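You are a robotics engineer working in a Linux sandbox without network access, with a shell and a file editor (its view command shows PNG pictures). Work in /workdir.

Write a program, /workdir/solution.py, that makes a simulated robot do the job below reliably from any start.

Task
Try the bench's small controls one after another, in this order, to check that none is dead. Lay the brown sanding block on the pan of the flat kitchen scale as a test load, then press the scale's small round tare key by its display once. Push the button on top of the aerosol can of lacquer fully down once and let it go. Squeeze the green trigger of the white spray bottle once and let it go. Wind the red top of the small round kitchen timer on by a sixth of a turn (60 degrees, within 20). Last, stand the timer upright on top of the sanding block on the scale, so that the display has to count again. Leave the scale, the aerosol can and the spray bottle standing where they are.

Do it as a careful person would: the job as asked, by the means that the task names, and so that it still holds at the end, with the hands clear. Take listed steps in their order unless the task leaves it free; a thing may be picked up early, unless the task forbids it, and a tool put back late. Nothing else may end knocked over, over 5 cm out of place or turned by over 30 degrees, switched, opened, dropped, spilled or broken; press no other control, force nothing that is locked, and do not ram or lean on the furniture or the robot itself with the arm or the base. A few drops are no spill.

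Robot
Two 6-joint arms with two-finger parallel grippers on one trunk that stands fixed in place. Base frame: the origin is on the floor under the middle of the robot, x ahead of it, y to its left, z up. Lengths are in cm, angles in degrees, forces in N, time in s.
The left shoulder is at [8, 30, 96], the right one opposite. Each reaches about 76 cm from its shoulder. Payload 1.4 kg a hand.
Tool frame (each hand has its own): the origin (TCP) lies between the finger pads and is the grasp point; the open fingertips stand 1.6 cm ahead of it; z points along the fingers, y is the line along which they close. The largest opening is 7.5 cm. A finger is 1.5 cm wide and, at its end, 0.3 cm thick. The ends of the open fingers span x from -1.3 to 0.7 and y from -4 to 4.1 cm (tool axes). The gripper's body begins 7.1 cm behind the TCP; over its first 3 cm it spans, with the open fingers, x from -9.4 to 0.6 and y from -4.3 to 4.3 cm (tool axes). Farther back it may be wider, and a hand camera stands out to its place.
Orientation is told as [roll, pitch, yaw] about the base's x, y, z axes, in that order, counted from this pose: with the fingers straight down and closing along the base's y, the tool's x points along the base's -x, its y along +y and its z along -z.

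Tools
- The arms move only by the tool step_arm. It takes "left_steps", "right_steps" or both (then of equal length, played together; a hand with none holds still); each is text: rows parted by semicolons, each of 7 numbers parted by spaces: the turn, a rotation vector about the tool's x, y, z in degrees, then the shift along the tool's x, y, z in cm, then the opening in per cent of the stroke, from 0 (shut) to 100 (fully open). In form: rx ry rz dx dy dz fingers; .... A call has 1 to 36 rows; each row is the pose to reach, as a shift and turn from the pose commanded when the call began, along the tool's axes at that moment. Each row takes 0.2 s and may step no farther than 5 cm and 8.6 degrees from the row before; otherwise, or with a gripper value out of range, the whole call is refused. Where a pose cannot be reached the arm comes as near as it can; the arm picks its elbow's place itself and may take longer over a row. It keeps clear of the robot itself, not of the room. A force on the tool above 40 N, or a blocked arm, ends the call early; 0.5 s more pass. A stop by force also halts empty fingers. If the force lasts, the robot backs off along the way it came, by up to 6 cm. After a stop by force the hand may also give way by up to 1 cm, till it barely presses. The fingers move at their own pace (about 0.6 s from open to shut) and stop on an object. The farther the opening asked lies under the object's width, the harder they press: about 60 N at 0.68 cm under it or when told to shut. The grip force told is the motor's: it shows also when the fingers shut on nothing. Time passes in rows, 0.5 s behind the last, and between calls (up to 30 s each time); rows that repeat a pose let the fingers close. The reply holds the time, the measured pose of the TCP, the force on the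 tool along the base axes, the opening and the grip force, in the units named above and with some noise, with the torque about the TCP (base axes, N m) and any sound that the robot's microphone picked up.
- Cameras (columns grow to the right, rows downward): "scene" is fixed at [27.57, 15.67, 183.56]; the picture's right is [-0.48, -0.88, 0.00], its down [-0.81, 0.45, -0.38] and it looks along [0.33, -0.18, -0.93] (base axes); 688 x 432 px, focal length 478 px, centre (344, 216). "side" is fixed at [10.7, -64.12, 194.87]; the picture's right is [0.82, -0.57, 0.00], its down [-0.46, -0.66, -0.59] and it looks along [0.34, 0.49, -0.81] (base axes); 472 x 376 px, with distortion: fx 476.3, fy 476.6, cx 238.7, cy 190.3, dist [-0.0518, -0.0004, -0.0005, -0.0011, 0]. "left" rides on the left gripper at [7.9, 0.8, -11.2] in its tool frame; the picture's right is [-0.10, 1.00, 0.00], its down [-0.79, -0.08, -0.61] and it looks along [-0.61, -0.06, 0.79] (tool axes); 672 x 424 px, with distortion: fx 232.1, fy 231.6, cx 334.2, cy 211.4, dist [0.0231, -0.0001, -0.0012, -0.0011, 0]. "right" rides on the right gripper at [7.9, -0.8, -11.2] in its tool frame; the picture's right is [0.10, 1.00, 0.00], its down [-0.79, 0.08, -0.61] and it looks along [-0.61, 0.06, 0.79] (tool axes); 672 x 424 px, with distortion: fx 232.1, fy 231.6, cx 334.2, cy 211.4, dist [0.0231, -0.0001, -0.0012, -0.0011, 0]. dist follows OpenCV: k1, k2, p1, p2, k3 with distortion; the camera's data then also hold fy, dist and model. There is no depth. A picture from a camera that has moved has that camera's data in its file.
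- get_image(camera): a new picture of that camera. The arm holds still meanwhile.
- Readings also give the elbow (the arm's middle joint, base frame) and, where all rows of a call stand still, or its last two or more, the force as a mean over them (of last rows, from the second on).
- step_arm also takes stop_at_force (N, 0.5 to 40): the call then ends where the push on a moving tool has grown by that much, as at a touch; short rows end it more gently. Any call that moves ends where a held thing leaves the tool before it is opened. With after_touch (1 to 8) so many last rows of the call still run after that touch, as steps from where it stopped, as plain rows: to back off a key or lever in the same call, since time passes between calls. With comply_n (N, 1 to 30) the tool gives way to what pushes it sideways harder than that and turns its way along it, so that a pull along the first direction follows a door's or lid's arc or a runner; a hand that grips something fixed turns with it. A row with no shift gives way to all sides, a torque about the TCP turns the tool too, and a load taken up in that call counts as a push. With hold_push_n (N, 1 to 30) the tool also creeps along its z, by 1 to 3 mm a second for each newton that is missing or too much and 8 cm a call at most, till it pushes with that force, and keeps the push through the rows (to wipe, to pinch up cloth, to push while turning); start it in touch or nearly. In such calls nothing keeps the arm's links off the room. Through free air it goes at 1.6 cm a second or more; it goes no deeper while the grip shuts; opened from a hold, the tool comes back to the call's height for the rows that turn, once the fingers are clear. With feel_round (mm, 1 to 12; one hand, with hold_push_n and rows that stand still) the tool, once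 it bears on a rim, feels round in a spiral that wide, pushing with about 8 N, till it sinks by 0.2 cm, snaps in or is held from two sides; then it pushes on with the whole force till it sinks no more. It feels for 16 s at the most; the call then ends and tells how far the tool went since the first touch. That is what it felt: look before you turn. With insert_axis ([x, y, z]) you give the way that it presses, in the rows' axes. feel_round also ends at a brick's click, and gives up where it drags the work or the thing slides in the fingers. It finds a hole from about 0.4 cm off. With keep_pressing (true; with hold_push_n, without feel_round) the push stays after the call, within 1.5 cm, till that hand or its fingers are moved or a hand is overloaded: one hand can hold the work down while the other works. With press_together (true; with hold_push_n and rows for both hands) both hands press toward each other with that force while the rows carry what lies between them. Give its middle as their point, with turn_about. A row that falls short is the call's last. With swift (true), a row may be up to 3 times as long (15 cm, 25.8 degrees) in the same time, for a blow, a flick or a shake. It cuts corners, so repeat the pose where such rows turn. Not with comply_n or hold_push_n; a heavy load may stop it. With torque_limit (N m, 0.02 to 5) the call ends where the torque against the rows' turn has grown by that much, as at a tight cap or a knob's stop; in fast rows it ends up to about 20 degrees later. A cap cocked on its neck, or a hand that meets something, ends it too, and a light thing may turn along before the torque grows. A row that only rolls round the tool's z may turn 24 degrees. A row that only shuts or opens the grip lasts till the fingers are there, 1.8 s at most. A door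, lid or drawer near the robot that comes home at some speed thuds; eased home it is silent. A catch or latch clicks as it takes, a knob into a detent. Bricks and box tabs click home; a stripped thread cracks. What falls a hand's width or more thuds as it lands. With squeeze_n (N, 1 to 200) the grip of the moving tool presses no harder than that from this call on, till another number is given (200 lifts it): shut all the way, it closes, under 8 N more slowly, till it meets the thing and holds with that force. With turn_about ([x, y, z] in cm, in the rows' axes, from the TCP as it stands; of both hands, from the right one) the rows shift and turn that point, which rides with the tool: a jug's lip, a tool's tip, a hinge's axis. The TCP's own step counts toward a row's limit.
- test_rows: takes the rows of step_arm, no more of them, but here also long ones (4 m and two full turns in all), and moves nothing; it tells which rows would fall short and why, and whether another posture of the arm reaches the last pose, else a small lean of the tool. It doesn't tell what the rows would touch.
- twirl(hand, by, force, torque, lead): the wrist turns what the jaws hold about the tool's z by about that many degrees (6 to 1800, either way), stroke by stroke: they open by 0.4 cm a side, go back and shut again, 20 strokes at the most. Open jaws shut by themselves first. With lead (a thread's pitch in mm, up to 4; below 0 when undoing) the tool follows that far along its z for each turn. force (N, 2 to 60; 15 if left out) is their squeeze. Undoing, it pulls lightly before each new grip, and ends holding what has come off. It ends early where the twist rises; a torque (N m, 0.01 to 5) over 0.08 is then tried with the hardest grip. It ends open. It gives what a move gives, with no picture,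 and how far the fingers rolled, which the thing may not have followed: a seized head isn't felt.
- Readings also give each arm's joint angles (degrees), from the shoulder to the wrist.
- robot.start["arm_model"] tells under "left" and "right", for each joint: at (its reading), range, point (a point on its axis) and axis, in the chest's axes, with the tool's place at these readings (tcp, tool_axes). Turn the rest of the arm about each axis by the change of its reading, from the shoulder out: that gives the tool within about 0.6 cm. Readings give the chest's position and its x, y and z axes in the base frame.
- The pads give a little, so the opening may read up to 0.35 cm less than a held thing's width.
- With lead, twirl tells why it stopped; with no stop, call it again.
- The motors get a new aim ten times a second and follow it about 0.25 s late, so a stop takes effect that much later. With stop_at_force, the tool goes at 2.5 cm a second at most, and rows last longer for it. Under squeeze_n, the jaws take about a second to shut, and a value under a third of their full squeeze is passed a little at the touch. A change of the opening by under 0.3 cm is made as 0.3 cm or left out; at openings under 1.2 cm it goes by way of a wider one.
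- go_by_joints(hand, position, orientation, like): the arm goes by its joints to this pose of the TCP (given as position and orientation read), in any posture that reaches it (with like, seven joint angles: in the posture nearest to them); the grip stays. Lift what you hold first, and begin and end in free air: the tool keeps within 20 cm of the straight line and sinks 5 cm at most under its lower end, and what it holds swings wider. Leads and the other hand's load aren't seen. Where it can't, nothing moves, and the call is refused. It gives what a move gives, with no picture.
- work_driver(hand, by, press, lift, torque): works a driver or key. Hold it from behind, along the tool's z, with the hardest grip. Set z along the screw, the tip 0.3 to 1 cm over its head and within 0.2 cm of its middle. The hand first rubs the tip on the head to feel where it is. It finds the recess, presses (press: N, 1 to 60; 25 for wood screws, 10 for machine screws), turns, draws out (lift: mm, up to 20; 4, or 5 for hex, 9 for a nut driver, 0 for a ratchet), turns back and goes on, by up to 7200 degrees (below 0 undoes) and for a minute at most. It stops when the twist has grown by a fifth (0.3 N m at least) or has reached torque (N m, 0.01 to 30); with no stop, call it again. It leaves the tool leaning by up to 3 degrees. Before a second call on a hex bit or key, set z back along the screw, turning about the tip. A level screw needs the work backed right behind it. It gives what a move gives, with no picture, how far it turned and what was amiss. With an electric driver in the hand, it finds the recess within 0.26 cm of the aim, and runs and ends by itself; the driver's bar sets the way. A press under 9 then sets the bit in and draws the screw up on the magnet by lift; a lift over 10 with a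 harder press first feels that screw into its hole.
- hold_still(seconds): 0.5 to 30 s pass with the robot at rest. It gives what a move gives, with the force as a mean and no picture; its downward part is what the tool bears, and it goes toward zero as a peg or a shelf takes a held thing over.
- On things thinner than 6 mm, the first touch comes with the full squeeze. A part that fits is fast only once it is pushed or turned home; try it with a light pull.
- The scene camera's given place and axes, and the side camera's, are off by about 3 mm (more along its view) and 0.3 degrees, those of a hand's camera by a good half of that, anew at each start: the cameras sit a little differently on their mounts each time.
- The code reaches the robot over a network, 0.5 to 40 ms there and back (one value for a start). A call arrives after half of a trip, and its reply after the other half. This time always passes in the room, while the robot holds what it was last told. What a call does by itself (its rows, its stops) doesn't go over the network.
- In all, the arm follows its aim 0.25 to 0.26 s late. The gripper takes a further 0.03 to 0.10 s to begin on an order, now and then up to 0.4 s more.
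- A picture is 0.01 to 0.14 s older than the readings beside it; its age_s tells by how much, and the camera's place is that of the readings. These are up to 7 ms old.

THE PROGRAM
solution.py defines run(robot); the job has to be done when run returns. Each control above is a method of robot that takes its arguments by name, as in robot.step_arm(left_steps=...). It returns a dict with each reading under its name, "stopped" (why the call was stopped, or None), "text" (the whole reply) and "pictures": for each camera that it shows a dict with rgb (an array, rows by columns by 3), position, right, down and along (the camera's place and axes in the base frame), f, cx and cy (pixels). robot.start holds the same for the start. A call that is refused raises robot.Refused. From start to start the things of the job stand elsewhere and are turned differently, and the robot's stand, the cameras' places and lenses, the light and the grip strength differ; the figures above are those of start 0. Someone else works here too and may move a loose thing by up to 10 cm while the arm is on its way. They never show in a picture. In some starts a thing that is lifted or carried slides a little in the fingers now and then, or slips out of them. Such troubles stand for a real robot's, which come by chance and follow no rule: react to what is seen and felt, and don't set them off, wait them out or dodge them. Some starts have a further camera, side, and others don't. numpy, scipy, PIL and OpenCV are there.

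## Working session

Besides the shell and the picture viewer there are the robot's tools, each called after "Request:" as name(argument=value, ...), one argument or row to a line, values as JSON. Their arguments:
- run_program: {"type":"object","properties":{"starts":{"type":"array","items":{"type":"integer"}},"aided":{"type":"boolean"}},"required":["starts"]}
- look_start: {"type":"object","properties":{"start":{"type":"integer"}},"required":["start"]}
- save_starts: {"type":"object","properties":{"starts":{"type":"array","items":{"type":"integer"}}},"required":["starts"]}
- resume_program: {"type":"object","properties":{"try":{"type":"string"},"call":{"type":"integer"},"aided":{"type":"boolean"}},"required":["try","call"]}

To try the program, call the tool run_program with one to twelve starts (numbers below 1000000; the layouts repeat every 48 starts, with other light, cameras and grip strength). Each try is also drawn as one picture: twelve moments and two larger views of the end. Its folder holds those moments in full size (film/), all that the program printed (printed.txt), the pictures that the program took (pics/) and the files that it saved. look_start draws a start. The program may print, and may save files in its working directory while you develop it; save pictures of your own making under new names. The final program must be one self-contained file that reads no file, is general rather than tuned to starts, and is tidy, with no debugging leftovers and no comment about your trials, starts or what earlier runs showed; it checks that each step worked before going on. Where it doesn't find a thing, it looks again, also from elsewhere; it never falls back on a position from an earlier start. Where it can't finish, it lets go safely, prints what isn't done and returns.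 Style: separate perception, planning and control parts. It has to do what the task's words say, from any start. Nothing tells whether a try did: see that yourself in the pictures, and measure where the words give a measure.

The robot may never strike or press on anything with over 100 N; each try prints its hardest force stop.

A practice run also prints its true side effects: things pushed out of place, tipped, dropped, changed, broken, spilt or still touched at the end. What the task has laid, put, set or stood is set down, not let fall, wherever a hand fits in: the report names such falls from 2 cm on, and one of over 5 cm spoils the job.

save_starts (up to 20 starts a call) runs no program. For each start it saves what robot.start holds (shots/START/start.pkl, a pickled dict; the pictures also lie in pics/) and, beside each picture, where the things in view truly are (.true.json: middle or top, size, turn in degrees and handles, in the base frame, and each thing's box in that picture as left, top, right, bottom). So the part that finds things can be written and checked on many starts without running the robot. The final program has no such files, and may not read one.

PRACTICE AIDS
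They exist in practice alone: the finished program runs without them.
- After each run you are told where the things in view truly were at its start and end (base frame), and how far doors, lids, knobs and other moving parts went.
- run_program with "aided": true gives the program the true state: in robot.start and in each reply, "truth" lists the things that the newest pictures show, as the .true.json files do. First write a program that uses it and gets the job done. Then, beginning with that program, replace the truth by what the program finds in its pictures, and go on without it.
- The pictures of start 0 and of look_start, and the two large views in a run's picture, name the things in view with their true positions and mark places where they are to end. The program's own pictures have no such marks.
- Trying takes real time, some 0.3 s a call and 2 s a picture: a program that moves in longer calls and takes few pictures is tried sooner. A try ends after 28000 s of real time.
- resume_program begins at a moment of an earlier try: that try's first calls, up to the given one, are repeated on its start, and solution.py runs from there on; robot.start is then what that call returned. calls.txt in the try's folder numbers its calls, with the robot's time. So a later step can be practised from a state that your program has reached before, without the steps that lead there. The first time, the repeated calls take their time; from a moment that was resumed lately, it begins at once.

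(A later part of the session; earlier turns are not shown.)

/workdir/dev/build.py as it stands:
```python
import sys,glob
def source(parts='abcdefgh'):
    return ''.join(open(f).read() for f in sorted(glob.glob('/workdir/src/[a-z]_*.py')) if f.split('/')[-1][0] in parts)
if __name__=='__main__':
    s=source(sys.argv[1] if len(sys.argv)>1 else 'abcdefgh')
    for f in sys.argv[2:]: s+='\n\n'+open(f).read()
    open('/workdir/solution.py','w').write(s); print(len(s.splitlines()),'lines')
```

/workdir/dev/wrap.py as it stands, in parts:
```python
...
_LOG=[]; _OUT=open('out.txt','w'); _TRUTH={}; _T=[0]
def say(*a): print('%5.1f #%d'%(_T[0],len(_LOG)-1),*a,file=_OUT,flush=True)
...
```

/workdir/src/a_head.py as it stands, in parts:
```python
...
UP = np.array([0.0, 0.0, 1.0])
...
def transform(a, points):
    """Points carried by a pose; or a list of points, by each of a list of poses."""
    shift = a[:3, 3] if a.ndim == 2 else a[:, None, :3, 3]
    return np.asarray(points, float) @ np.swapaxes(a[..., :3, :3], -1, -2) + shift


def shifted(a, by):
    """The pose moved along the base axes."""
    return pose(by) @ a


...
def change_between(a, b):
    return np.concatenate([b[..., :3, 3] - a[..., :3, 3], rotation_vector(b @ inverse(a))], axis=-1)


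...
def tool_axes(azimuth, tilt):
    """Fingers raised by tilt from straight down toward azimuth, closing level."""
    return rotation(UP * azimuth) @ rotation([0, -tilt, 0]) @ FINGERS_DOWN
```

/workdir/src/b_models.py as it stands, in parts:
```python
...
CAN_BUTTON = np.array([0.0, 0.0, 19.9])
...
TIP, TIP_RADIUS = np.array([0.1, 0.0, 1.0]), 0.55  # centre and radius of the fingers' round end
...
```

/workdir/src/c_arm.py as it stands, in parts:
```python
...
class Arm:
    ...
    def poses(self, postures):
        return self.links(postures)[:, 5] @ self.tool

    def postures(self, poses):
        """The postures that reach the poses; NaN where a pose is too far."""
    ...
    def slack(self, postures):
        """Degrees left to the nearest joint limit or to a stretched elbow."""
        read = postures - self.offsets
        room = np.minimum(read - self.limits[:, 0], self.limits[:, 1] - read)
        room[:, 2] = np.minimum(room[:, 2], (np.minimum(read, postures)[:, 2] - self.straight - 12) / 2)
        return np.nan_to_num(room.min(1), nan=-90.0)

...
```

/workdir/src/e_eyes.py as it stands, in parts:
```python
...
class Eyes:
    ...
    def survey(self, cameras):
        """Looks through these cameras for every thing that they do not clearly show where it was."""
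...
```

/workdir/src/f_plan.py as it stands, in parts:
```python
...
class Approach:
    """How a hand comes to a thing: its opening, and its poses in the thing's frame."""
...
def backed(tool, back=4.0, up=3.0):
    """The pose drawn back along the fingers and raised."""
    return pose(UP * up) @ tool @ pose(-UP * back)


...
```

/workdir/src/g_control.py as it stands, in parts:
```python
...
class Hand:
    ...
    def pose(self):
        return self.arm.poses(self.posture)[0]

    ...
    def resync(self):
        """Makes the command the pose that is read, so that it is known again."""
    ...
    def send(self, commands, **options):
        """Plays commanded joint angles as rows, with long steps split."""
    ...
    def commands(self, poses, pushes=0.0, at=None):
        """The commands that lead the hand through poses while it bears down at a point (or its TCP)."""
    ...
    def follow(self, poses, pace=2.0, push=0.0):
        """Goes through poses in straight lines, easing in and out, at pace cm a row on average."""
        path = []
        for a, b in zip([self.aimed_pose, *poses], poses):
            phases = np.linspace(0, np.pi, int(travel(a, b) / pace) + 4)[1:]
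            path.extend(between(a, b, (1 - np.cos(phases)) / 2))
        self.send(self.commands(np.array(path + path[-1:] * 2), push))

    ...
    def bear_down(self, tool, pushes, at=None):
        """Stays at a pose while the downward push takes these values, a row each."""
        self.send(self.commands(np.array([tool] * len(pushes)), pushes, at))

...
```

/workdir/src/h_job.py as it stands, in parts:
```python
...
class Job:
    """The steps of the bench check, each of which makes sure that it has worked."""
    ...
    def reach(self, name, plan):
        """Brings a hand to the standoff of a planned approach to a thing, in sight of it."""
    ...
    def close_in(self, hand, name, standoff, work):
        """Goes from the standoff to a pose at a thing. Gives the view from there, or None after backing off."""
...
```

Request:
run_program(
  starts=[0],
  aided=true,
)

```text
start 0: the program ran to its end; ended at 110 s after 59 calls; force stops 0; side effects: none; picture: runs/016_start0/film.png
truly, at the start (base frame, cm): sanding block middle [57.6, 15.8, 81.5], turned 18.0 degrees; kitchen scale pan top [61.8, 0.0, 81.8], turned -90.0 degrees; kitchen scale tare button middle [51.4, -5.5, 81.9], slid to -0.0 (shut 0.0, open 0.2); lacquer spray button middle [70.0, -18.0, 99.2], slid to -0.0 (shut 0.0, open 0.3); spray bottle trigger middle [55.0, -29.9, 102.5], turned to -0.0 degrees (shut 0.0, open 20.0); dial middle [65.3, 30.0, 84.8], turned to 0.0 degrees (shut 0.0, open 355.0); kitchen timer middle [65.3, 30.0, 81.7], turned -104.0 degrees; rubber stamp middle [53.0, 25.0, 83.9], turned -90.0 degrees; spray bottle middle [55.0, -26.3, 93.5], turned 90.0 degrees; kitchen scale middle [60.0, 0.0, 80.9], turned -90.0 degrees; middle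 table drawer middle [66.1, 50.0, 70.1], slid to 0.0 (shut 0.0, open 32.0); lacquer spray can middle [70.0, -18.0, 89.0], turned -90.0 degrees; right table drawer middle [66.1, -0.5, 70.1], slid to 0.0 (shut 0.0, open 32.0)
truly, at the end (base frame, cm): sanding block middle [62.8, -0.1, 83.3], turned -10.0 degrees; kitchen scale pan top [61.8, 0.0, 81.8], turned -90.0 degrees; kitchen scale tare button middle [51.4, -5.5, 81.9], slid to -0.0 (shut 0.0, open 0.2); lacquer spray button middle [70.0, -18.0, 99.2], slid to -0.0 (shut 0.0, open 0.3); spray bottle trigger middle [55.0, -29.9, 102.5], turned to -0.0 degrees (shut 0.0, open 20.0); dial middle [65.3, 30.0, 84.8], turned to 0.0 degrees (shut 0.0, open 355.0); kitchen timer middle [65.3, 30.0, 81.7], turned -104.0 degrees; lacquer spray can middle [70.0, -18.0, 89.0], turned -90.0 degrees; spray bottle middle [55.0, -26.3, 93.5], turned 90.0 degrees; kitchen scale middle [60.0, 0.0, 80.9], turned -90.0 degrees; rubber stamp middle [53.0, 25.0, 83.9], turned -90.0 degrees; right table drawer middle [66.1, -0.5, 70.1], slid to 0.0 (shut 0.0, open 32.0); black plaque middle [105.0, -14.9, 82.7], turned -92.0 degrees; drying batten middle [105.0, -27.0, 80.9], turned -93.0 degrees; drying batten middle [105.0, -3.0, 80.9], turned -88.0 degrees
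truly, parts that move: kitchen scale tare button slides from 0 (shut) to 2 (open) mm: -0 at the start, -0 to 2 on the way, -0 at the end; lacquer spray button slides from 0 (shut) to 3 (open) mm: -0 at the start, -0 to -0 on the way, -0 at the end; spray bottle trigger turns from 0 (shut) to 20 (open) degrees: -0 at the start, -0 to -0 on the way, -0 at the end; dial turns from 0 (shut) to 355 (open) degrees: 0 at the start, 0 to 0 on the way, 0 at the end; middle table drawer slides from 0 (shut) to 320 (open) mm: 0 at the start, 0 to 0 on the way, 0 at the end; right table drawer slides from 0 (shut) to 320 (open) mm: 0 at the start, 0 to 0 on the way, 0 at the end
[tool] * len(pushes)), pushes, at))
    ~~~~~~~~~^^^^^^^^^^^^^^^^^^^^^^^^^^^^^^^^^^^^^^^^^^^^^^^^^^^^^^^^^^^
  File "solution.py", line 1513, in g
    r=f(*a,**k); x=fmt(r,*a,**k)
  File "solution.py", line 1193, in send
    raise Interrupted(trouble)
<run_path>.Interrupted: stopped in row 13 (right hand): the arm was blocked (hand on something outside); the commanded pose is now the measured one
```

```bash
cd /workdir; sed -n '28,200p' runs/016_start0/out.txt | cut -c1-170 | sed 's/  */ /g'
```

```text
 26.1 #17 follow l 1 (55.4,14.6,89.1 az20 t45) lag [ 0. 0.1 -0.1 -0.2 0.1 -0.3]
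 26.1 #17 set_fingers (7.5,) 7.49 T bl[57.6, 15.8, 81.5]|18,0 ti[65.3, 30.0, 81.7]|-104,0 0.0 -0.0 -0.0 -0.0
 26.1 #18 view left sc0.99 bl1.00 ti0.79 st0.73 d=[ 0.4 0.6 -0.1 0.7 0.4 -0.2]
 26.1 #18 look ok bl(57.6,15.5,80.0|18) T bl[57.6, 15.8, 81.5]|18,0 ti[65.3, 30.0, 81.7]|-104,0 0.0 -0.0 -0.0 -0.0
 30.5 #19 send lead [-0.2 0.7 -0.6 -0.45 -0.3 -0.3 ] err [ 0.02 -0.02 -0.11 0.11 -0.07 0.19]
 30.5 #19 follow l 2 (57.6,15.5,83.2 az18 t45) lag [ 0. -0.1 0.1 -0.2 -0. 0.1]
 30.5 #19 settle [ 0.02 -0.06 0.05 -0.18 -0.04 0.07]
 30.5 #20 view left sc0.92 bl0.94 ti0.76 st0.82 d=[ 0.1 -0.1 0. 0. -0.1 -0.3]
 30.5 #20 look ok bl(57.6,15.6,80.0|18) T bl[57.6, 15.8, 81.5]|18,0 ti[65.3, 30.0, 81.7]|-104,0 0.0 -0.0 -0.0 -0.0
 32.0 #21 send lead [-0.22 -0.42 0.36 -0.56 0.18 -0.49] err [-0.03 0.44 -0.29 0.1 -0.06 -0.4 ]
 33.4 #22 send lead [-0.22 -0.86 0.65 -0.65 0.18 0.18] err [-0.03 0.24 0.11 -0.1 -0.06 0.1 ]
 34.7 #23 send lead [-0.22 -1.1 -0.36 0.27 0.18 -0.18] err [-0.03 0.14 -0.39 0.5 0.14 0.1 ]
 34.7 #23 settle [0.03 0.06 0.02 0.12 0.16 0.19]
 34.7 #24 view left sc0.91 bl0.95 ti0.78 st0.86 d=[-0. 0. -0.1 0.1 -0. 0.1]
 34.7 #24 look ok bl(57.6,15.6,80.0|18) T bl[57.6, 15.8, 81.5]|18,0 ti[65.3, 30.0, 81.7]|-104,0 0.0 -0.0 -0.0 -0.0
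 37.5 #25 set_fingers (0,) 6.12 T bl[57.6, 15.9, 81.5]|18,0 ti[65.3, 30.0, 81.7]|-104,0 0.0 -0.0 -0.0 -0.0
 39.4 #26 send lead [-0.2 -0.99 -0.8 -0.06 0.38 -0.18] err [-0.13 0.01 0.08 -0.55 0.24 -0.2 ]
 39.4 #26 follow l 1 (57.5,15.7,85.1 az18 t45) lag [ 0.2 0.1 0.1 0.1 -0.5 0.1]
 44.8 #27 send lead [ 0.2 0.35 -0.82 -0.15 -0.2 -0.3 ] err [ 0.13 -0.38 0.05 -0.42 0.06 0.21]
 44.8 #27 follow l 2 (62.2,-0.6,87.2 az-10 t45) lag [ 0.1 -0.2 0.5 -0.5 -0.6 0.1]
 46.1 #28 send lead [-0.12 0.72 -0.82 0.26 -0.2 -0.51] err [ 0.03 0.22 -0.75 0.58 -0.14 -0.29]
 46.1 #28 settle [-0. -0.06 0.12 0.14 0.07 -0.33]
 46.1 #29 view left sc0.80 ca0.69 bl0.88 d=[-0.1 0. 0.1 0.3 0.1 0.3] load bl(62.0,-0.6,83.9|-11)
 46.1 #29 look ok sc(60.3,-0.2,80.0|0) T bl[62.6, -0.4, 85.5]|-11,0 ti[65.3, 30.0, 81.7]|-104,0 0.0 -0.0 -0.0 -0.0
 49.4 #30 send lead [-0.2 0.35 0.38 -1.05 0.41 -0.3 ] err [-0.03 0.05 -0.88 0.35 0.37 -0.08]
 49.4 #30 follow l 2 (62.1,-0.3,84.8 az-10 t45) lag [ 0.2 0. 0.5 0. -0.6 0.2]
 51.5 #31 set_fingers (7.5,) 7.49 T bl[62.8, -0.1, 83.3]|-10,0 ti[65.3, 30.0, 81.7]|-104,0 0.0 -0.0 -0.0 -0.0
 54.7 #32 send lead [ 0.2 -0.7 0.6 0.45 0.3 0.3 ] err [0.12 0.48 0.05 0.33 0.08 0.11]
 54.7 #32 follow l 1 (59.6,0.2,90.8 az-9 t46) lag [-0.2 -0. -0.6 0.4 0.7 0. ]
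 54.7 #33 view left sc0.95 ca0.61 bo0.00 bl0.76 d=[ 0. 0.2 -0.1 0.3 0.1 0. ]
 54.7 #33 look ok bl(62.5,-0.4,81.8|-10) T bl[62.8, -0.1, 83.3]|-10,0 ti[65.3, 30.0, 81.7]|-104,0 0.0 -0.0 -0.0 -0.0
 54.7 #33 lay_block ========== DONE
 61.4 #34 send lead [-0.2 0.7 -0.6 0.45 -0.3 -0.3 ] err [ 0.07 -0.04 0.56 -0.3 0.16 0.32]
 61.4 #34 follow l 1 (32.0,36.0,108.0 az-22 t43) lag [-0. -0. -0.3 -0.2 0.3 0.2]
 67.0 #35 send lead [ 0.2 0.7 -0.6 0.45 0.3 0.3 ] err [-0.16 -0.31 0.66 -0.58 -0.04 -0.26]
 67.0 #35 follow r 1 (49.6,-5.7,90.2 az0 t25) lag [ 0. -0.1 -0. 0. -0.2 0.1]
 71.1 #36 set_fingers (0.0,) 0.00 T bl[62.8, -0.1, 83.3]|-10,0 ti[65.3, 30.0, 81.7]|-104,0 0.0 -0.0 -0.0 -0.0
 71.1 #37 view right sc0.97 ti0.84 ca0.72 bo0.75 st0.84 bl0.93 d=[ 0. 0.5 -1.3 -0.5 0.8 1.1]
 71.1 #37 look ok sc(60.1,-0.3,80.0|0) T bl[62.8, -0.1, 83.3]|-10,0 ti[65.3, 30.0, 81.7]|-104,0 0.0 -0.0 -0.0 -0.0
 75.6 #38 send lead [-0.2 0.7 0.6 -0.45 -0.3 -0.3 ] err [ 0.07 0.22 0.18 0.09 -0. 0.06]
 75.6 #38 follow r 2 (51.2,-5.8,84.5 az0 t25) lag [-0.2 -0. -0.3 -0.2 0.4 0. ]
 77.0 #39 send lead [-0.27 -0.42 -0.36 -0.54 -0.3 -0.36] err [-0.13 0.12 -0.12 -0.21 -0.2 0.06]
 78.3 #40 send lead [ 0.12 -0.54 0.36 0.27 0.18 -0.43] err [ 0.17 0.12 0.08 0.39 -0.1 -0.14]
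 79.6 #41 send lead [-0.12 -0.66 -0.36 -0.27 0.28 0.18] err [-0.03 0.12 -0.12 0.09 0.1 0.06]
 79.6 #41 settle [ 0.03 -0.05 -0.05 -0.1 0.03 -0.12]
 79.6 #42 view right sc0.98 ti0.86 ca0.74 bo0.89 bl0.85 d=[-0.1 0.2 -0.1 -0.5 -0.7 0.2]
 79.6 #42 look ok sc(60.2,-0.3,80.0|0) T bl[62.8, -0.1, 83.3]|-10,0 ti[65.3, 30.0, 81.7]|-104,0 0.0 -0.0 -0.0 -0.0
 81.9 #43 send lead [-0.2 0.7 -0.28 -0.45 -0.3 0.3 ] err [ 0.1 0.12 -0.15 -0.23 0.19 0.19]
 81.9 #43 follow r 1 (51.3,-5.8,83.6 az0 t25) lag [ 0.1 0.1 0. 0.1 -0.3 -0.1]
 83.2 #44 HEARD click
 83.2 #44 bear_down [ 0.05 0.08 -0.27 0.44 0.14 -0.11] F [-4.9, -2.3, 5.5] T bl[62.8, -0.1, 83.3]|-10,0 ti[65.3, 30.0, 81.7]|-104,0 0.0 0.2 -0.0 -0.0
 86.6 #45 send lead [ 0.2 -0.7 -0.6 0.45 0.3 0.3 ] err [-0.02 0.75 -0.81 0.59 -0.29 -0.09]
 86.6 #45 follow r 2 (49.6,-5.8,90.2 az0 t25) lag [-0. 0.1 -0.3 -0.1 0.6 0.2]
 86.6 #45 press_tare ========== DONE
 91.3 #46 send lead [-0.2 0.7 -0.33 -0.45 0.3 -0.3 ] err [-0.06 -0.16 0.5 0.16 0.17 0.13]
 91.3 #46 follow r 1 (65.7,-17.0,103.0 az-15 t87) lag [-0.2 -0.2 -0.3 -0.1 0.4 -0.2]
 91.3 #46 set_fingers (0.0,) 0.00 T bl[62.8, -0.1, 83.3]|-10,0 ti[65.3, 30.0, 81.7]|-104,0 0.0 -0.0 -0.0 -0.0
 91.3 #47 view right ca0.92 d=[-0. 0.3 0.1 0.1 -0.1 0.4]
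 91.3 #47 look ok ca(70.1,-18.3,80.0|0) T bl[62.8, -0.1, 83.3]|-10,0 ti[65.3, 30.0, 81.7]|-104,0 0.0 -0.0 -0.0 -0.0
 95.0 #48 send lead [-0.2 0.7 -0.6 0.45 -0.3 -0.3 ] err [ 0. -0.25 0.23 -0.16 0.01 0.11]
 95.0 #48 follow r 2 (70.6,-18.5,101.6 az-15 t87) lag [-0.1 -0. 0.1 0.2 -0.2 -0. ]
 96.3 #49 send lead [-0.2 0.95 -0.83 0.61 -0.3 -0.41] err [-0.1 -0.05 -0.07 0.04 0.01 0.01]
 97.6 #50 send lead [ 0.12 0.95 0.36 0.61 -0.3 -0.41] err [ 0.1 0.45 -0.07 0.64 -0.19 -0.09]
 99.0 #51 send lead [-0.12 -0.42 0.43 -0.27 0.18 0.18] err [-0.1 0.35 0.23 0.04 0.01 0.21]
100.3 #52 send lead [ 0.12 -0.77 -0.36 -0.27 0.18 -0.18] err [ 0. 0.05 0.33 -0.56 0.01 -0.09]
100.3 #52 settle [-0.02 -0.02 -0.11 -0.03 -0.14 -0.01]
100.3 #53 view right ca0.81 d=[ 0. -0.1 -0.2 -0.1 0.2 -0. ]
100.3 #53 look ok ca(70.0,-18.3,80.0|0) T bl[62.8, -0.1, 83.3]|-10,0 ti[65.3, 30.0, 81.7]|-104,0 0.0 -0.0 -0.0 -0.0
101.8 #54 send lead [ 0.12 -0.83 -0.69 0.29 0.18 0.18] err [-0.1 0.18 -0.24 0.22 0.03 -0.02]
103.1 #55 send lead [ 0.22 -1.01 0.36 -0.27 0.18 0.18] err [ 0. -0.02 0.06 -0.08 0.03 -0.02]
103.1 #55 settle [-0.01 -0.01 0.01 -0.01 -0.03 -0.02]
103.1 #56 view right ca0.93 d=[ 0. -0.1 0.1 0. -0.2 -0.2]
103.1 #56 look ok ca(70.0,-18.2,80.0|0) T bl[62.8, -0.1, 83.3]|-10,0 ti[65.3, 30.0, 81.7]|-104,0 0.0 -0.0 -0.0 -0.0
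105.2 #57 send lead [ 0.2 0.7 0.6 -0.45 0.3 0.3 ] err [ 0.07 -0.41 0.92 -0.57 -0.06 0.12]
105.2 #57 follow r 1 (70.5,-18.3,100.7 az-15 t87) lag [-0.2 0. -0.1 0.1 -0.1 0.1]
108.8 #58 STOP stopped in row 13 (right hand): the arm was blocked (hand on something outside); the commanded pose is now the measured one
108.8 #58 HEARD click
109.5 #59 Traceback (most recent call last):
 File "solution.py", line 1549, in run
 try: _run(_Rec(robot))
 ~~~~^^^^^^^^^^^^^
 File "solution.py", line 1488, in run
 step()
 ~~~~^^
 File "solution.py", line 1513, in g
 r=f(*a,**k); x=fmt(r,*a,**k)
 File "solution.py", line 1418, in push_can
 self.press("can", plan_button, CAN_BUTTON, [4, 8, 12, 15, 15, 15, 15, 12, 8])
 ~~~~~~~~~~^^^^^^^^^^^^^^^^^^^^^^^^^^^^^^^^^^^^^^^^^^^^^^^^^^^^^^^^^^^^^^^^^^^
 File "solution.py", line 1405, in press
 hand.bear_down(place @ approach.work, pushes, transform(place, point))
 ~~~~~~~~~~~~~~^^^^^^^^^^^^^^^^^^^^^^^^^^^^^^^^^^^^^^^^^^^^^^^^^^^^^^^^
 File "solution.py", line 1513, in g
 r=f(*a,**k); x=fmt(r,*a,**k)
 File "solution.py", line 1235, in bear_down
 self.send(self.commands(np.array([tool] * len(pushes)), pushes, at))
 ~~~~~~~~~^^^^^^^^^^^^^^^^^^^^^^^^^^^^^^^^^^^^^^^^^^^^^^^^^^^^^^^^^^^
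 File "solution.py", line 1513, in g
 r=f(*a,**k); x=fmt(r,*a,**k)
 File "solution.py", line 1193, in send
 raise Interrupted(trouble)
<run_path>.Interrupted: stopped in row 13 (right hand): the arm was blocked (hand on something outside); the commanded pose is now the measured one

109.5 #59 cpu 12.862316307
```

```bash
cd /workdir; cat > dev/x1.py <<'E'
def _run(robot):
    job=Job(robot); job.survey()
    for az,z,mode in((-15,-4,'s'),(-50,-4,'s'),(-50,-.5,'s'),(-15,-3,'h')):
        axes=tool_axes(az,88); work=pose(CAN_BUTTON-axes@[.85,0,z],axes)
        ap=Approach('right',0.,backed(work,5,2),work,3)
        hand,ap=job.reach('can',lambda:ap); job.close_in(hand,'can',ap.standoff,shifted(work,.9*UP))
        P=job.places['can']; hand.follow([P@work],pace=.4)
        say('CASE',az,z,mode,hand.reading)
        try:
            if mode=='s':
                for f in (4,7,9,10,11,12,13,14,15,16,17):
                    hand.send(hand.commands(np.array([P@work]*2),f,transform(P,CAN_BUTTON)))
                    say('X',f,(hand.command-hand.reading).round(1),change_between(hand.pose,hand.arm.poses(hand.command+hand.arm.offsets)[0]).round(1),change_between(P@work,hand.pose)[:3],hand.readings['right_ft_force'],_TRUTH['lacquer spray button']['now'],_TRUTH['lacquer spray can']['centre'])
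            else:
                for k in range(3):
                    hand.send([hand.command]*15,hold_push_n=13,insert_axis=[1,0,0],keep_pressing=True)
                    say('X',change_between(P@work,hand.pose)[:3],hand.readings['right_ft_force'],_TRUTH['lacquer spray button']['now'],_TRUTH['lacquer spray can']['centre'],hand.readings['text'][:200].replace('\n',' '))
                return
        except Interrupted: pass
        hand.follow([P@shifted(work,2*UP),P@ap.standoff],pace=1)
E
python3 dev/build.py abcdefgh dev/wrap.py dev/x1.py
```

```text
1574 lines
```

Request:
run_program(
  starts=[0],
  aided=true,
)

```text
start 0: the program ran to its end; ended at 52 s after 30 calls; force stops 0; side effects: none; picture: runs/017_start0/film.png
truly, at the start (base frame, cm): sanding block middle [57.6, 15.8, 81.5], turned 18.0 degrees; kitchen scale pan top [61.8, 0.0, 81.8], turned -90.0 degrees; kitchen scale tare button middle [51.4, -5.5, 81.9], slid to -0.0 (shut 0.0, open 0.2); lacquer spray button middle [70.0, -18.0, 99.2], slid to -0.0 (shut 0.0, open 0.3); spray bottle trigger middle [55.0, -29.9, 102.5], turned to -0.0 degrees (shut 0.0, open 20.0); dial middle [65.3, 30.0, 84.8], turned to 0.0 degrees (shut 0.0, open 355.0); kitchen timer middle [65.3, 30.0, 81.7], turned -104.0 degrees; rubber stamp middle [53.0, 25.0, 83.9], turned -90.0 degrees; spray bottle middle [55.0, -26.3, 93.5], turned 90.0 degrees; kitchen scale middle [60.0, 0.0, 80.9], turned -90.0 degrees; middle table drawer middle [66.1, 50.0, 70.1], slid to 0.0 (shut 0.0, open 32.0); lacquer spray can middle [70.0, -18.0, 89.0], turned -90.0 degrees; right table drawer middle [66.1, -0.5, 70.1], slid to 0.0 (shut 0.0, open 32.0)
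truly, at the end (base frame, cm): sanding block middle [57.6, 15.8, 81.5], turned 18.0 degrees; kitchen scale pan top [61.8, 0.0, 81.8], turned -90.0 degrees; kitchen scale tare button middle [51.4, -5.5, 81.9], slid to -0.0 (shut 0.0, open 0.2); lacquer spray button middle [70.0, -18.0, 99.2], slid to -0.0 (shut 0.0, open 0.3); spray bottle trigger middle [55.0, -29.9, 102.5], turned to -0.0 degrees (shut 0.0, open 20.0); dial middle [65.3, 30.0, 84.8], turned to 0.0 degrees (shut 0.0, open 355.0); kitchen timer middle [65.3, 30.0, 81.7], turned -104.0 degrees; lacquer spray can middle [70.0, -18.0, 89.0], turned -90.0 degrees; spray bottle middle [55.0, -26.3, 93.5], turned 90.0 degrees; kitchen scale middle [60.0, 0.0, 80.9], turned -90.0 degrees; rubber stamp middle [53.0, 25.0, 83.9], turned -90.0 degrees; right table drawer middle [66.1, -0.5, 70.1], slid to 0.0 (shut 0.0, open 32.0); black plaque middle [105.0, -14.9, 82.7], turned -92.0 degrees; drying batten middle [105.0, -27.0, 80.9], turned -93.0 degrees; drying batten middle [105.0, -3.0, 80.9], turned -88.0 degrees
truly, parts that move: kitchen scale tare button slides from 0 (shut) to 2 (open) mm: -0 at the start, -0 to -0 on the way, -0 at the end; lacquer spray button slides from 0 (shut) to 3 (open) mm: -0 at the start, -0 to 0.3 on the way, -0 at the end; spray bottle trigger turns from 0 (shut) to 20 (open) degrees: -0 at the start, -0 to -0 on the way, -0 at the end; dial turns from 0 (shut) to 355 (open) degrees: 0 at the start, 0 to 0 on the way, 0 at the end; middle table drawer slides from 0 (shut) to 320 (open) mm: 0 at the start, 0 to 0 on the way, 0 at the end; right table drawer slides from 0 (shut) to 320 (open) mm: 0 at the start, 0 to 0 on the way, 0 at the end
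olution.py", line 1513, in g
    r=f(*a,**k); x=fmt(r,*a,**k)
  File "solution.py", line 1216, in follow
    self.send(self.commands(np.array(path + path[-1:] * 2), push))
              ~~~~~~~~~~~~~^^^^^^^^^^^^^^^^^^^^^^^^^^^^^^^^^^^^^^
  File "solution.py", line 1199, in commands
    raise Interrupted("a pose on the way is out of reach")
<run_path>.Interrupted: a pose on the way is out of reach
```

```bash
cd /workdir; grep -E " (X|CASE|STOP|HEARD|REFUSED)|Error|Fail" runs/017_start0/out.txt | cut -c7-190 | sed 's/  */ /g'
```

```text
#23 CASE -15 -4 s [ 16.6 51.4 67.2 -26. 123.8 3.7]
#24 X 4 [0.1 2.5 1. 4. 0.6 0.1] [-0.7 -0.2 -5.1 -2. 7.2 -0.5] [-0.06 -0.15 -0.55] [0.2, 0.5, 5.0] -0.0 [70.0, -18.0, 89.0]
#25 X 7 [ 0. 3.7 2.1 6.7 0.5 -0. ] [-1.5 -0.5 -8.3 -3.5 12.1 -0.4] [-0.07 -0.05 -0.66] [-1.1, 0.0, 7.8] 0.03 [70.0, -18.0, 89.0]
#26 STOP stopped in row 2 (right hand): the arm was blocked (hand on something outside); the commanded pose is now the measured one
#26 HEARD click
```

```bash
cd /workdir; cat > dev/x1.py <<'E'
def _run(robot):
    job=Job(robot); job.survey()
    for az,z,pre,F,n in((-15,-.5,6,14,15),(-15,-.5,0,14,25),(-15,-.5,7,20,10)):
        axes=tool_axes(az,87); work=pose(CAN_BUTTON-axes@[.85,0,z],axes)
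        ap=Approach('right',0.,backed(work,5,2),work,3)
        hand,ap=job.reach('can',lambda:ap); job.close_in(hand,'can',ap.standoff,shifted(work,.9*UP))
        P=job.places['can']; hand.follow([P@work],pace=.4)
        say('CASE',az,z,pre,F,hand.reading)
        try:
            if pre: hand.bear_down(P@work,[pre/2,pre],transform(P,CAN_BUTTON))
            for k in range(3):
                down=-hand.arm.poses(hand.command)[0][2,:3]
                hand.send([hand.command]*n,hold_push_n=F,insert_axis=[float(x) for x in down])
                say('X',change_between(P@work,hand.pose),hand.readings['right_ft_force'],_TRUTH['lacquer spray button']['now'],_TRUTH['lacquer spray can']['centre'],{k:v for k,v in _LOG[-1][2].items() if not k.startswith(('left','right_','chest','right joints')) and k not in('text','truth','pictures')})
        except Interrupted: pass
        for k in range(3):
            robot.step_arm(right_steps='0 0 0 -4 0 0 0')
            o=_LOG[-1][2]; say('X up',o['right_position'],o['right_ft_force'],_TRUTH['lacquer spray button']['now']); hand.readings.update(o)
            if hand.pose[2,3]>101.5: break
        hand.resync()
        hand.follow([P@shifted(work,2*UP),P@ap.standoff],pace=1)
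E
python3 dev/build.py abcdefgh dev/wrap.py dev/x1.py
```

```text
1575 lines
```

Request:
run_program(
  starts=[0],
  aided=true,
)

```text
start 0: the program ran to its end; ended at 115 s after 70 calls; force stops 0; side effects: none; picture: runs/018_start0/film.png
truly, at the start (base frame, cm): sanding block middle [57.6, 15.8, 81.5], turned 18.0 degrees; kitchen scale pan top [61.8, 0.0, 81.8], turned -90.0 degrees; kitchen scale tare button middle [51.4, -5.5, 81.9], slid to -0.0 (shut 0.0, open 0.2); lacquer spray button middle [70.0, -18.0, 99.2], slid to -0.0 (shut 0.0, open 0.3); spray bottle trigger middle [55.0, -29.9, 102.5], turned to -0.0 degrees (shut 0.0, open 20.0); dial middle [65.3, 30.0, 84.8], turned to 0.0 degrees (shut 0.0, open 355.0); kitchen timer middle [65.3, 30.0, 81.7], turned -104.0 degrees; rubber stamp middle [53.0, 25.0, 83.9], turned -90.0 degrees; spray bottle middle [55.0, -26.3, 93.5], turned 90.0 degrees; kitchen scale middle [60.0, 0.0, 80.9], turned -90.0 degrees; middle table drawer middle [66.1, 50.0, 70.1], slid to 0.0 (shut 0.0, open 32.0); lacquer spray can middle [70.0, -18.0, 89.0], turned -90.0 degrees; right table drawer middle [66.1, -0.5, 70.1], slid to 0.0 (shut 0.0, open 32.0)
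truly, at the end (base frame, cm): sanding block middle [57.6, 15.8, 81.5], turned 18.0 degrees; kitchen scale pan top [61.8, 0.0, 81.8], turned -90.0 degrees; kitchen scale tare button middle [51.4, -5.5, 81.9], slid to -0.0 (shut 0.0, open 0.2); lacquer spray button middle [69.8, -18.1, 99.2], slid to -0.0 (shut 0.0, open 0.3); spray bottle trigger middle [55.0, -29.9, 102.5], turned to -0.0 degrees (shut 0.0, open 20.0); dial middle [65.3, 30.0, 84.8], turned to 0.0 degrees (shut 0.0, open 355.0); kitchen timer middle [65.3, 30.0, 81.7], turned -104.0 degrees; lacquer spray can middle [69.8, -18.1, 89.0], turned -90.0 degrees; spray bottle middle [55.0, -26.3, 93.5], turned 90.0 degrees; kitchen scale middle [60.0, 0.0, 80.9], turned -90.0 degrees; rubber stamp middle [53.0, 25.0, 83.9], turned -90.0 degrees; right table drawer middle [66.1, -0.5, 70.1], slid to 0.0 (shut 0.0, open 32.0); black plaque middle [105.0, -14.9, 82.7], turned -92.0 degrees
truly, parts that move: kitchen scale tare button slides from 0 (shut) to 2 (open) mm: -0 at the start, -0 to -0 on the way, -0 at the end; lacquer spray button slides from 0 (shut) to 3 (open) mm: -0 at the start, -0 to 0.5 on the way, -0 at the end; spray bottle trigger turns from 0 (shut) to 20 (open) degrees: -0 at the start, -0 to -0 on the way, -0 at the end; dial turns from 0 (shut) to 355 (open) degrees: 0 at the start, 0 to 0 on the way, 0 at the end; middle table drawer slides from 0 (shut) to 320 (open) mm: 0 at the start, 0 to 0 on the way, 0 at the end; right table drawer slides from 0 (shut) to 320 (open) mm: 0 at the start, 0 to 0 on the way, 0 at the end
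```

```bash
cd /workdir; grep -E " (X|CASE|STOP|HEARD|REFUSED)|Error|Fail" runs/018_start0/out.txt | cut -c1-330 | sed 's/  */ /g'
```

```text
 51.5 #33 CASE -15 -0.5 6 14 [ 18.9 44.4 78.8 -28.9 126.4 4.7]
 56.4 #35 STOP stopped in row 15 (right hand): the arm was blocked (hand on something outside); the commanded pose is now the measured one
 56.4 #35 HEARD click
 57.9 #37 X up [70.64, -18.12, 103.79] [3.7, 1.7, -2.9] -0.0
 74.7 #48 CASE -15 -0.5 0 14 [ 18.8 44.4 78.6 -28.6 126.3 4.9]
 80.3 #49 X [ 0.84 0.12 -0.36 4. -12.21 -0.34] [-1.4, -1.5, 8.1] 0.05 [70.5, -17.9, 89.2] {'stopped': None, 'time_s': 80.3, 'stops so far': 1}
 86.3 #50 STOP stopped in row 25 (right hand): the arm was blocked (hand on something outside); the commanded pose is now the measured one
 86.3 #50 HEARD click
 87.8 #52 X up [70.72, -18.15, 104.42] [2.0, 1.5, -2.6] -0.0
106.0 #64 CASE -15 -0.5 7 20 [ 18.8 44.1 79. -28.3 127. 4.7]
109.9 #66 STOP stopped in row 10 (right hand): the arm was blocked (hand on something outside); the commanded pose is now the measured one
109.9 #66 HEARD click
111.4 #68 X up [71.04, -18.3, 103.07] [2.1, 0.9, -3.6] -0.0
```

```bash
cd /workdir; cat > dev/x1.py <<'E'
def _run(robot):
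    job=Job(robot); job.survey()
    for az,tilt,mode in((-15,87,'s'),(0,0,'s'),(-15,87,'k')):
        if tilt:
            axes=tool_axes(az,tilt); work=pose(CAN_BUTTON-axes@[.85,0,-.5],axes)
        else:
            for tilt in range(35,80,2):
                axes=tool_axes(5,tilt); work=pose(CAN_BUTTON+.55*UP-axes@TIP,axes); A=job.arms['right']
                if A.slack(A.postures(job.places['can']@np.array([work,backed(work,3,2)]))).min()>4: break
        ap=Approach('right',0.,backed(work,3,2),work,3)
        hand,ap=job.reach('can',lambda:ap); job.close_in(hand,'can',ap.standoff,shifted(work,.9*UP))
        P=job.places['can']; hand.follow([P@work],pace=.4)
        say('CASE',az,tilt,mode,hand.reading)
        def rep(f): say('X',f,(hand.command-hand.reading).round(1),change_between(hand.pose,hand.arm.poses(hand.command+hand.arm.offsets)[0]).round(1),change_between(P@work,hand.pose)[:3].round(1),hand.readings.get('right_mean force'),_TRUTH['lacquer spray button']['now'],_TRUTH['lacquer spray can']['centre'])
        try:
            if mode=='s':
                for f in (4,6,7,8,9,10,11,12,13,14,15,16,17):
                    hand.send(hand.commands(np.array([P@work]*4),f,transform(P,CAN_BUTTON))); rep(f)
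            else:
                hand.bear_down(P@work,[3,6],transform(P,CAN_BUTTON))
                down=-hand.arm.poses(hand.command)[0][2,:3]
                hand.send(hand.commands(np.array([P@work]*8),[9,12,14,14,14,14,14,14],transform(P,CAN_BUTTON)),hold_push_n=12,insert_axis=[float(x) for x in down],keep_pressing=True); rep('k')
                hand.readings.update(robot.hold_still(seconds=1)); rep('k'); return
        except Interrupted: pass
        hand.follow([P@shifted(work,2*UP),P@ap.standoff],pace=1)
E
python3 dev/build.py abcdefgh dev/wrap.py dev/x1.py
```

```text
1579 lines
```

Request:
run_program(
  starts=[0,13],
  aided=true,
)

```text
start 0: the program ran to its end; ended at 111 s after 72 calls; force stops 0; side effects: none; picture: runs/019_start0/film.png
truly, at the start (base frame, cm): sanding block middle [57.6, 15.8, 81.5], turned 18.0 degrees; kitchen scale pan top [61.8, 0.0, 81.8], turned -90.0 degrees; kitchen scale tare button middle [51.4, -5.5, 81.9], slid to -0.0 (shut 0.0, open 0.2); lacquer spray button middle [70.0, -18.0, 99.2], slid to -0.0 (shut 0.0, open 0.3); spray bottle trigger middle [55.0, -29.9, 102.5], turned to -0.0 degrees (shut 0.0, open 20.0); dial middle [65.3, 30.0, 84.8], turned to 0.0 degrees (shut 0.0, open 355.0); kitchen timer middle [65.3, 30.0, 81.7], turned -104.0 degrees; rubber stamp middle [53.0, 25.0, 83.9], turned -90.0 degrees; spray bottle middle [55.0, -26.3, 93.5], turned 90.0 degrees; kitchen scale middle [60.0, 0.0, 80.9], turned -90.0 degrees; middle table drawer middle [66.1, 50.0, 70.1], slid to 0.0 (shut 0.0, open 32.0); lacquer spray can middle [70.0, -18.0, 89.0], turned -90.0 degrees; right table drawer middle [66.1, -0.5, 70.1], slid to 0.0 (shut 0.0, open 32.0)
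truly, at the end (base frame, cm): sanding block middle [57.6, 15.8, 81.5], turned 18.0 degrees; kitchen scale pan top [61.8, 0.0, 81.8], turned -90.0 degrees; kitchen scale tare button middle [51.4, -5.5, 81.9], slid to -0.0 (shut 0.0, open 0.2); lacquer spray button middle [70.0, -18.0, 99.2], slid to -0.0 (shut 0.0, open 0.3); spray bottle trigger middle [55.0, -29.9, 102.5], turned to -0.0 degrees (shut 0.0, open 20.0); dial middle [65.3, 30.0, 84.8], turned to 0.0 degrees (shut 0.0, open 355.0); kitchen timer middle [65.3, 30.0, 81.7], turned -104.0 degrees; lacquer spray can middle [70.0, -18.0, 89.0], turned -90.0 degrees; spray bottle middle [55.0, -26.3, 93.5], turned 90.0 degrees; kitchen scale middle [60.0, 0.0, 80.9], turned -90.0 degrees; rubber stamp middle [53.0, 25.0, 83.9], turned -90.0 degrees; right table drawer middle [66.1, -0.5, 70.1], slid to 0.0 (shut 0.0, open 32.0); black plaque middle [105.0, -14.9, 82.7], turned -92.0 degrees; drying batten middle [105.0, -27.0, 80.9], turned -93.0 degrees
truly, parts that move: kitchen scale tare button slides from 0 (shut) to 2 (open) mm: -0 at the start, -0 to -0 on the way, -0 at the end; lacquer spray button slides from 0 (shut) to 3 (open) mm: -0 at the start, -0 to 0.7 on the way, -0 at the end; spray bottle trigger turns from 0 (shut) to 20 (open) degrees: -0 at the start, -0 to -0 on the way, -0 at the end; dial turns from 0 (shut) to 355 (open) degrees: 0 at the start, 0 to 0 on the way, 0 at the end; middle table drawer slides from 0 (shut) to 320 (open) mm: 0 at the start, 0 to 0 on the way, 0 at the end; right table drawer slides from 0 (shut) to 320 (open) mm: 0 at the start, 0 to 0 on the way, 0 at the end

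start 13: the program ran to its end; ended at 116 s after 72 calls; force stops 0; side effects: none; picture: runs/019_start13/film.png
truly, at the start (base frame, cm): sanding block middle [45.8, 10.2, 81.5], turned -172.0 degrees; kitchen scale pan top [51.8, -5.0, 81.8], turned -90.0 degrees; kitchen scale tare button middle [41.4, -10.5, 81.9], slid to -0.0 (shut 0.0, open 0.2); lacquer spray button middle [60.0, -23.0, 99.2], slid to -0.0 (shut 0.0, open 0.3); spray bottle trigger middle [45.0, -34.9, 102.5], turned to -0.0 degrees (shut 0.0, open 20.0); dial middle [58.4, 26.0, 84.8], turned to 0.0 degrees (shut 0.0, open 355.0); kitchen timer middle [58.4, 26.0, 81.7], turned -75.0 degrees; rubber stamp middle [43.0, 20.0, 83.9], turned -90.0 degrees; spray bottle middle [45.0, -31.3, 93.5], turned 90.0 degrees; middle table drawer middle [56.1, 45.0, 70.1], slid to 0.0 (shut 0.0, open 32.0); kitchen scale middle [50.0, -5.0, 80.9], turned -90.0 degrees; lacquer spray can middle [60.0, -23.0, 89.0], turned -90.0 degrees; paint can key middle [65.0, 54.8, 80.3], turned -78.0 degrees; right table drawer middle [56.1, -5.5, 70.1], slid to 0.0 (shut 0.0, open 32.0)
truly, at the end (base frame, cm): sanding block middle [45.8, 10.2, 81.5], turned -172.0 degrees; kitchen scale pan top [51.8, -5.0, 81.8], turned -90.0 degrees; kitchen scale tare button middle [41.4, -10.5, 81.9], slid to -0.0 (shut 0.0, open 0.2); lacquer spray button middle [60.0, -23.0, 99.2], slid to -0.0 (shut 0.0, open 0.3); spray bottle trigger middle [45.0, -34.9, 102.5], turned to -0.0 degrees (shut 0.0, open 20.0); dial middle [58.4, 26.0, 84.8], turned to 0.0 degrees (shut 0.0, open 355.0); kitchen timer middle [58.4, 26.0, 81.7], turned -75.0 degrees; lacquer spray can middle [60.0,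 -23.0, 89.0], turned -90.0 degrees; spray bottle middle [45.0, -31.3, 93.5], turned 90.0 degrees; kitchen scale middle [50.0, -5.0, 80.9], turned -90.0 degrees; rubber stamp middle [43.0, 20.0, 83.9], turned -90.0 degrees; right table drawer middle [56.1, -5.5, 70.1], slid to 0.0 (shut 0.0, open 32.0); black plaque middle [95.0, -19.9, 82.7], turned -92.0 degrees; drying batten middle [95.0, -32.0, 80.9], turned -93.0 degrees
truly, parts that move: kitchen scale tare button slides from 0 (shut) to 2 (open) mm: -0 at the start, -0 to -0 on the way, -0 at the end; lacquer spray button slides from 0 (shut) to 3 (open) mm: -0 at the start, -0 to 3 on the way, -0 at the end; spray bottle trigger turns from 0 (shut) to 20 (open) degrees: -0 at the start, -0 to -0 on the way, -0 at the end; dial turns from 0 (shut) to 355 (open) degrees: 0 at the start, 0 to 0 on the way, 0 at the end; middle table drawer slides from 0 (shut) to 320 (open) mm: 0 at the start, 0 to 0 on the way, 0 at the end; right table drawer slides from 0 (shut) to 320 (open) mm: 0 at the start, 0 to 0 on the way, 0 at the end
```

```bash
cd /workdir; for r in runs/019_*; do echo $r; grep -E " (X|CASE|STOP|HEARD|REFUSED)|Error|Fail" $r/out.txt | cut -c11-170 | sed 's/  */ /g; s/the arm was.*//'; done
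```

```text
runs/019_start0
CASE -15 87 s [ 19.3 44.6 78.4 -28.9 127.3 4.5]
X 4 [ 0. 2.4 1.1 4.6 -0.1 0.3] [-0.8 -0.2 -5.1 -2.3 7.6 0.1] [-0.2 0.1 -0.5] [-1.47, -0.74, 4.31] -0.0 [70.0, -18.0, 89.0]
X 6 [ 0. 3.3 1.3 7.6 -0.2 0.1] [-1.4 -0.3 -7.2 -3.7 11.6 0.2] [-0.2 0.1 -0.6] [3.78, 0.45, 6.81] 0.01 [70.0, -18.0, 89.0]
X 7 [ 0. 3.8 1.6 8.7 -0.3 0.1] [-1.7 -0.4 -8.3 -4.3 13.3 0.3] [-0.3 0. -0.7] [0.19, -0.42, 7.3] 0.06 [70.0, -18.0, 89.0]
STOP stopped in row 4 (right hand): 
CASE 0 55 s [12.5 54. 34. 36.5 99.1 7.4]
X 4 [-0.2 0.1 4.2 1.6 -0.7 0.1] [-1.4 -0.3 -3.5 -0.7 5.8 0.3] [-0.1 -0.1 -0. ] [-2.4, -0.5, 2.65] -0.0 [70.0, -18.0, 89.0]
X 6 [-0.2 1.7 2.7 5.9 -0.6 0.1] [-2.4 -0.5 -5.3 -1.6 10.2 0.2] [ 0.2 0. -0.1] [6.27, 1.35, 6.93] -0.0 [70.0, -18.0, 89.0]
X 7 [-0.1 2.3 2.3 7.5 -0.5 0.1] [-2.9 -0.5 -6.1 -2. 12. 0.3] [ 0.2 -0.1 -0.2] [4.74, 1.27, 6.84] 0.01 [70.0, -18.0, 89.0]
X 8 [-0.1 3.2 2.2 7.8 -0.7 0.1] [-3.1 -0.5 -6.9 -2.1 13.1 0.4] [-0.1 -0.1 -0.2] [0.25, -0.05, 6.27] 0.03 [70.0, -18.0, 89.0]
X 9 [-0.1 3.6 2.5 8.8 -0.7 0.1] [-3.5 -0.6 -7.8 -2.4 14.7 0.4] [-0.1 -0.2 -0.3] [0.33, -0.36, 7.57] 0.07 [70.0, -18.0, 89.0]
STOP stopped in row 4 (right hand): 
HEARD click
CASE -15 87 k [ 19.2 44.9 77.6 -28.2 128.1 4.7]
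STOP stopped in row 8 (right hand): 
HEARD click
runs/019_start13
CASE -15 87 s [ 16.5 20.3 117.6 -46.4 121.6 -0.5]
X 4 [-0.1 1.8 1.3 4.9 0.2 0.1] [-1. -0.4 -4.3 -2.1 7.6 -0.3] [-0.1 -0.1 -0.5] [-1.02, -0.32, 4.37] -0.0 [60.0, -23.0, 89.0]
X 6 [-0.1 2.4 1.8 7.4 0.2 0.1] [-1.7 -0.6 -6.1 -3.1 11.1 -0.4] [-0.1 -0.1 -0.7] [0.24, 0.37, 7.23] -0.0 [60.0, -23.0, 89.0]
X 7 [-0.1 2.8 2.1 8.5 0.1 -0. ] [-2. -0.7 -7. -3.6 12.9 -0.2] [-0.1 -0.1 -0.7] [0.24, -0.02, 7.82] 0.04 [60.0, -23.0, 89.0]
X 8 [-0.1 3. 2.4 9.6 0.1 -0.1] [-2.4 -0.8 -7.7 -4.2 14.5 -0.2] [-0.1 -0.1 -0.8] [-1.11, -0.01, 8.32] 0.09 [60.0, -23.0, 89.0]
HEARD click
X 9 [-0.1 3.4 2.6 10.9 0.1 -0.1] [-2.8 -0.9 -8.6 -4.7 16.2 -0.2] [-0.1 -0.1 -0.9] [0.07, 0.67, 8.28] 0.13 [60.0, -23.0, 89.0]
X 10 [-0.1 3.6 2.9 12. 0.1 -0.2] [-3.2 -1. -9.4 -5.2 17.8 -0.2] [-0.1 -0.1 -1. ] [-0.22, 0.23, 10.17] 0.16 [60.0, -23.0, 89.0]
STOP stopped in row 4 (right hand): 
CASE 0 35 s [ 8.2 39.1 47.9 54.7 91.8 -0.4]
X 4 [-0.3 1.3 0.9 2.7 -0. -0.3] [-1.2 -0.4 -2.1 -0.7 4.9 -0. ] [0. 0.1 0.2] [-2.87, -0.26, 1.78] -0.0 [60.0, -23.0, 89.0]
X 6 [-0.2 1.8 1.6 3.7 -0.1 -0.3] [-1.8 -0.4 -3.1 -1. 7.1 0.1] [0.1 0. 0.1] [-2.94, -0.12, 3.35] -0.0 [60.0, -23.0, 89.0]
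X 7 [-0.2 2.2 1.8 4.4 -0.1 -0.3] [-2.1 -0.4 -3.6 -1.1 8.3 0.1] [0. 0. 0.] [-3.98, -0.31, 3.55] -0.0 [60.0, -23.0, 89.0]
HEARD click
X 8 [-0.2 2.7 1.8 5.1 -0.1 -0.3] [-2.4 -0.5 -4.1 -1.2 9.5 0.1] [0. 0. 0.] [-1.33, 0.03, 5.34] 0.0 [60.0, -23.0, 89.0]
HEARD click
X 9 [-0.1 3.1 1.5 6.2 -0. -0.3] [-2.7 -0.4 -4.4 -1.5 10.7 0.1] [ 0. -0.1 -0.2] [4.25, 1.54, 10.2] 0.15 [60.0, -23.0, 89.0]
X 10 [-0.1 3.5 1.8 6.6 -0. -0.3] [-3. -0.5 -5. -1.6 11.8 0.2] [-0. -0.1 -0.2] [-0.69, 0.54, 7.36] 0.09 [60.0, -23.0, 89.0]
X 11 [-0.1 3.9 2. 7.2 -0. -0.2] [-3.3 -0.5 -5.4 -1.7 12.9 0.1] [-0. -0.1 -0.2] [-3.47, 0.15, 6.57] 0.12 [60.0, -23.0, 89.0]
X 12 [-0.1 4. 2.3 7.6 -0. -0.2] [-3.6 -0.5 -5.7 -1.8 13.9 0.1] [-0.1 -0.1 -0.4] [-0.68, 0.33, 9.69] 0.22 [60.0, -23.0, 89.0]
X 13 [-0.1 4.1 3. 7.7 0. -0.2] [-3.9 -0.6 -6.1 -2. 14.7 0. ] [-0.1 -0.1 -0.5] [-3.3, 0.39, 8.38] 0.22 [60.0, -23.0, 89.0]
X 14 [-0.2 4.4 3.3 8.2 -0.1 -0.2] [-4.3 -0.7 -6.5 -2. 15.8 -0. ] [-0.1 0. -0.5] [-2.5, -0.26, 9.53] 0.26 [60.0, -23.0, 89.0]
X 15 [-0.2 5.2 2.8 9.5 -0.1 -0.2] [-4.6 -0.7 -7. -2.2 17.3 -0. ] [-0.1 0. -0.5] [3.73, 0.84, 14.96] 0.3 [60.0, -23.0, 89.0]
X 16 [-0.2 5.6 2.7 10.3 0. -0.3] [-4.9 -0.8 -7.4 -2.5 18.4 0.1] [-0.2 0. -0.6] [-0.08, 0.48, 13.44] 0.3 [60.0, -23.0, 89.0]
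X 17 [-0.2 5.9 3. 10.9 -0. -0.2] [-5.3 -0.8 -7.7 -2.5 19.6 -0. ] [-0.2 0. -0.7] [-0.04, 0.55, 14.6] 0.3 [60.0, -23.0, 89.0]
CASE -15 87 k [ 17.1 20. 117.8 -46.4 122.7 -0.1]
STOP stopped in row 8 (right hand): 
HEARD click
```

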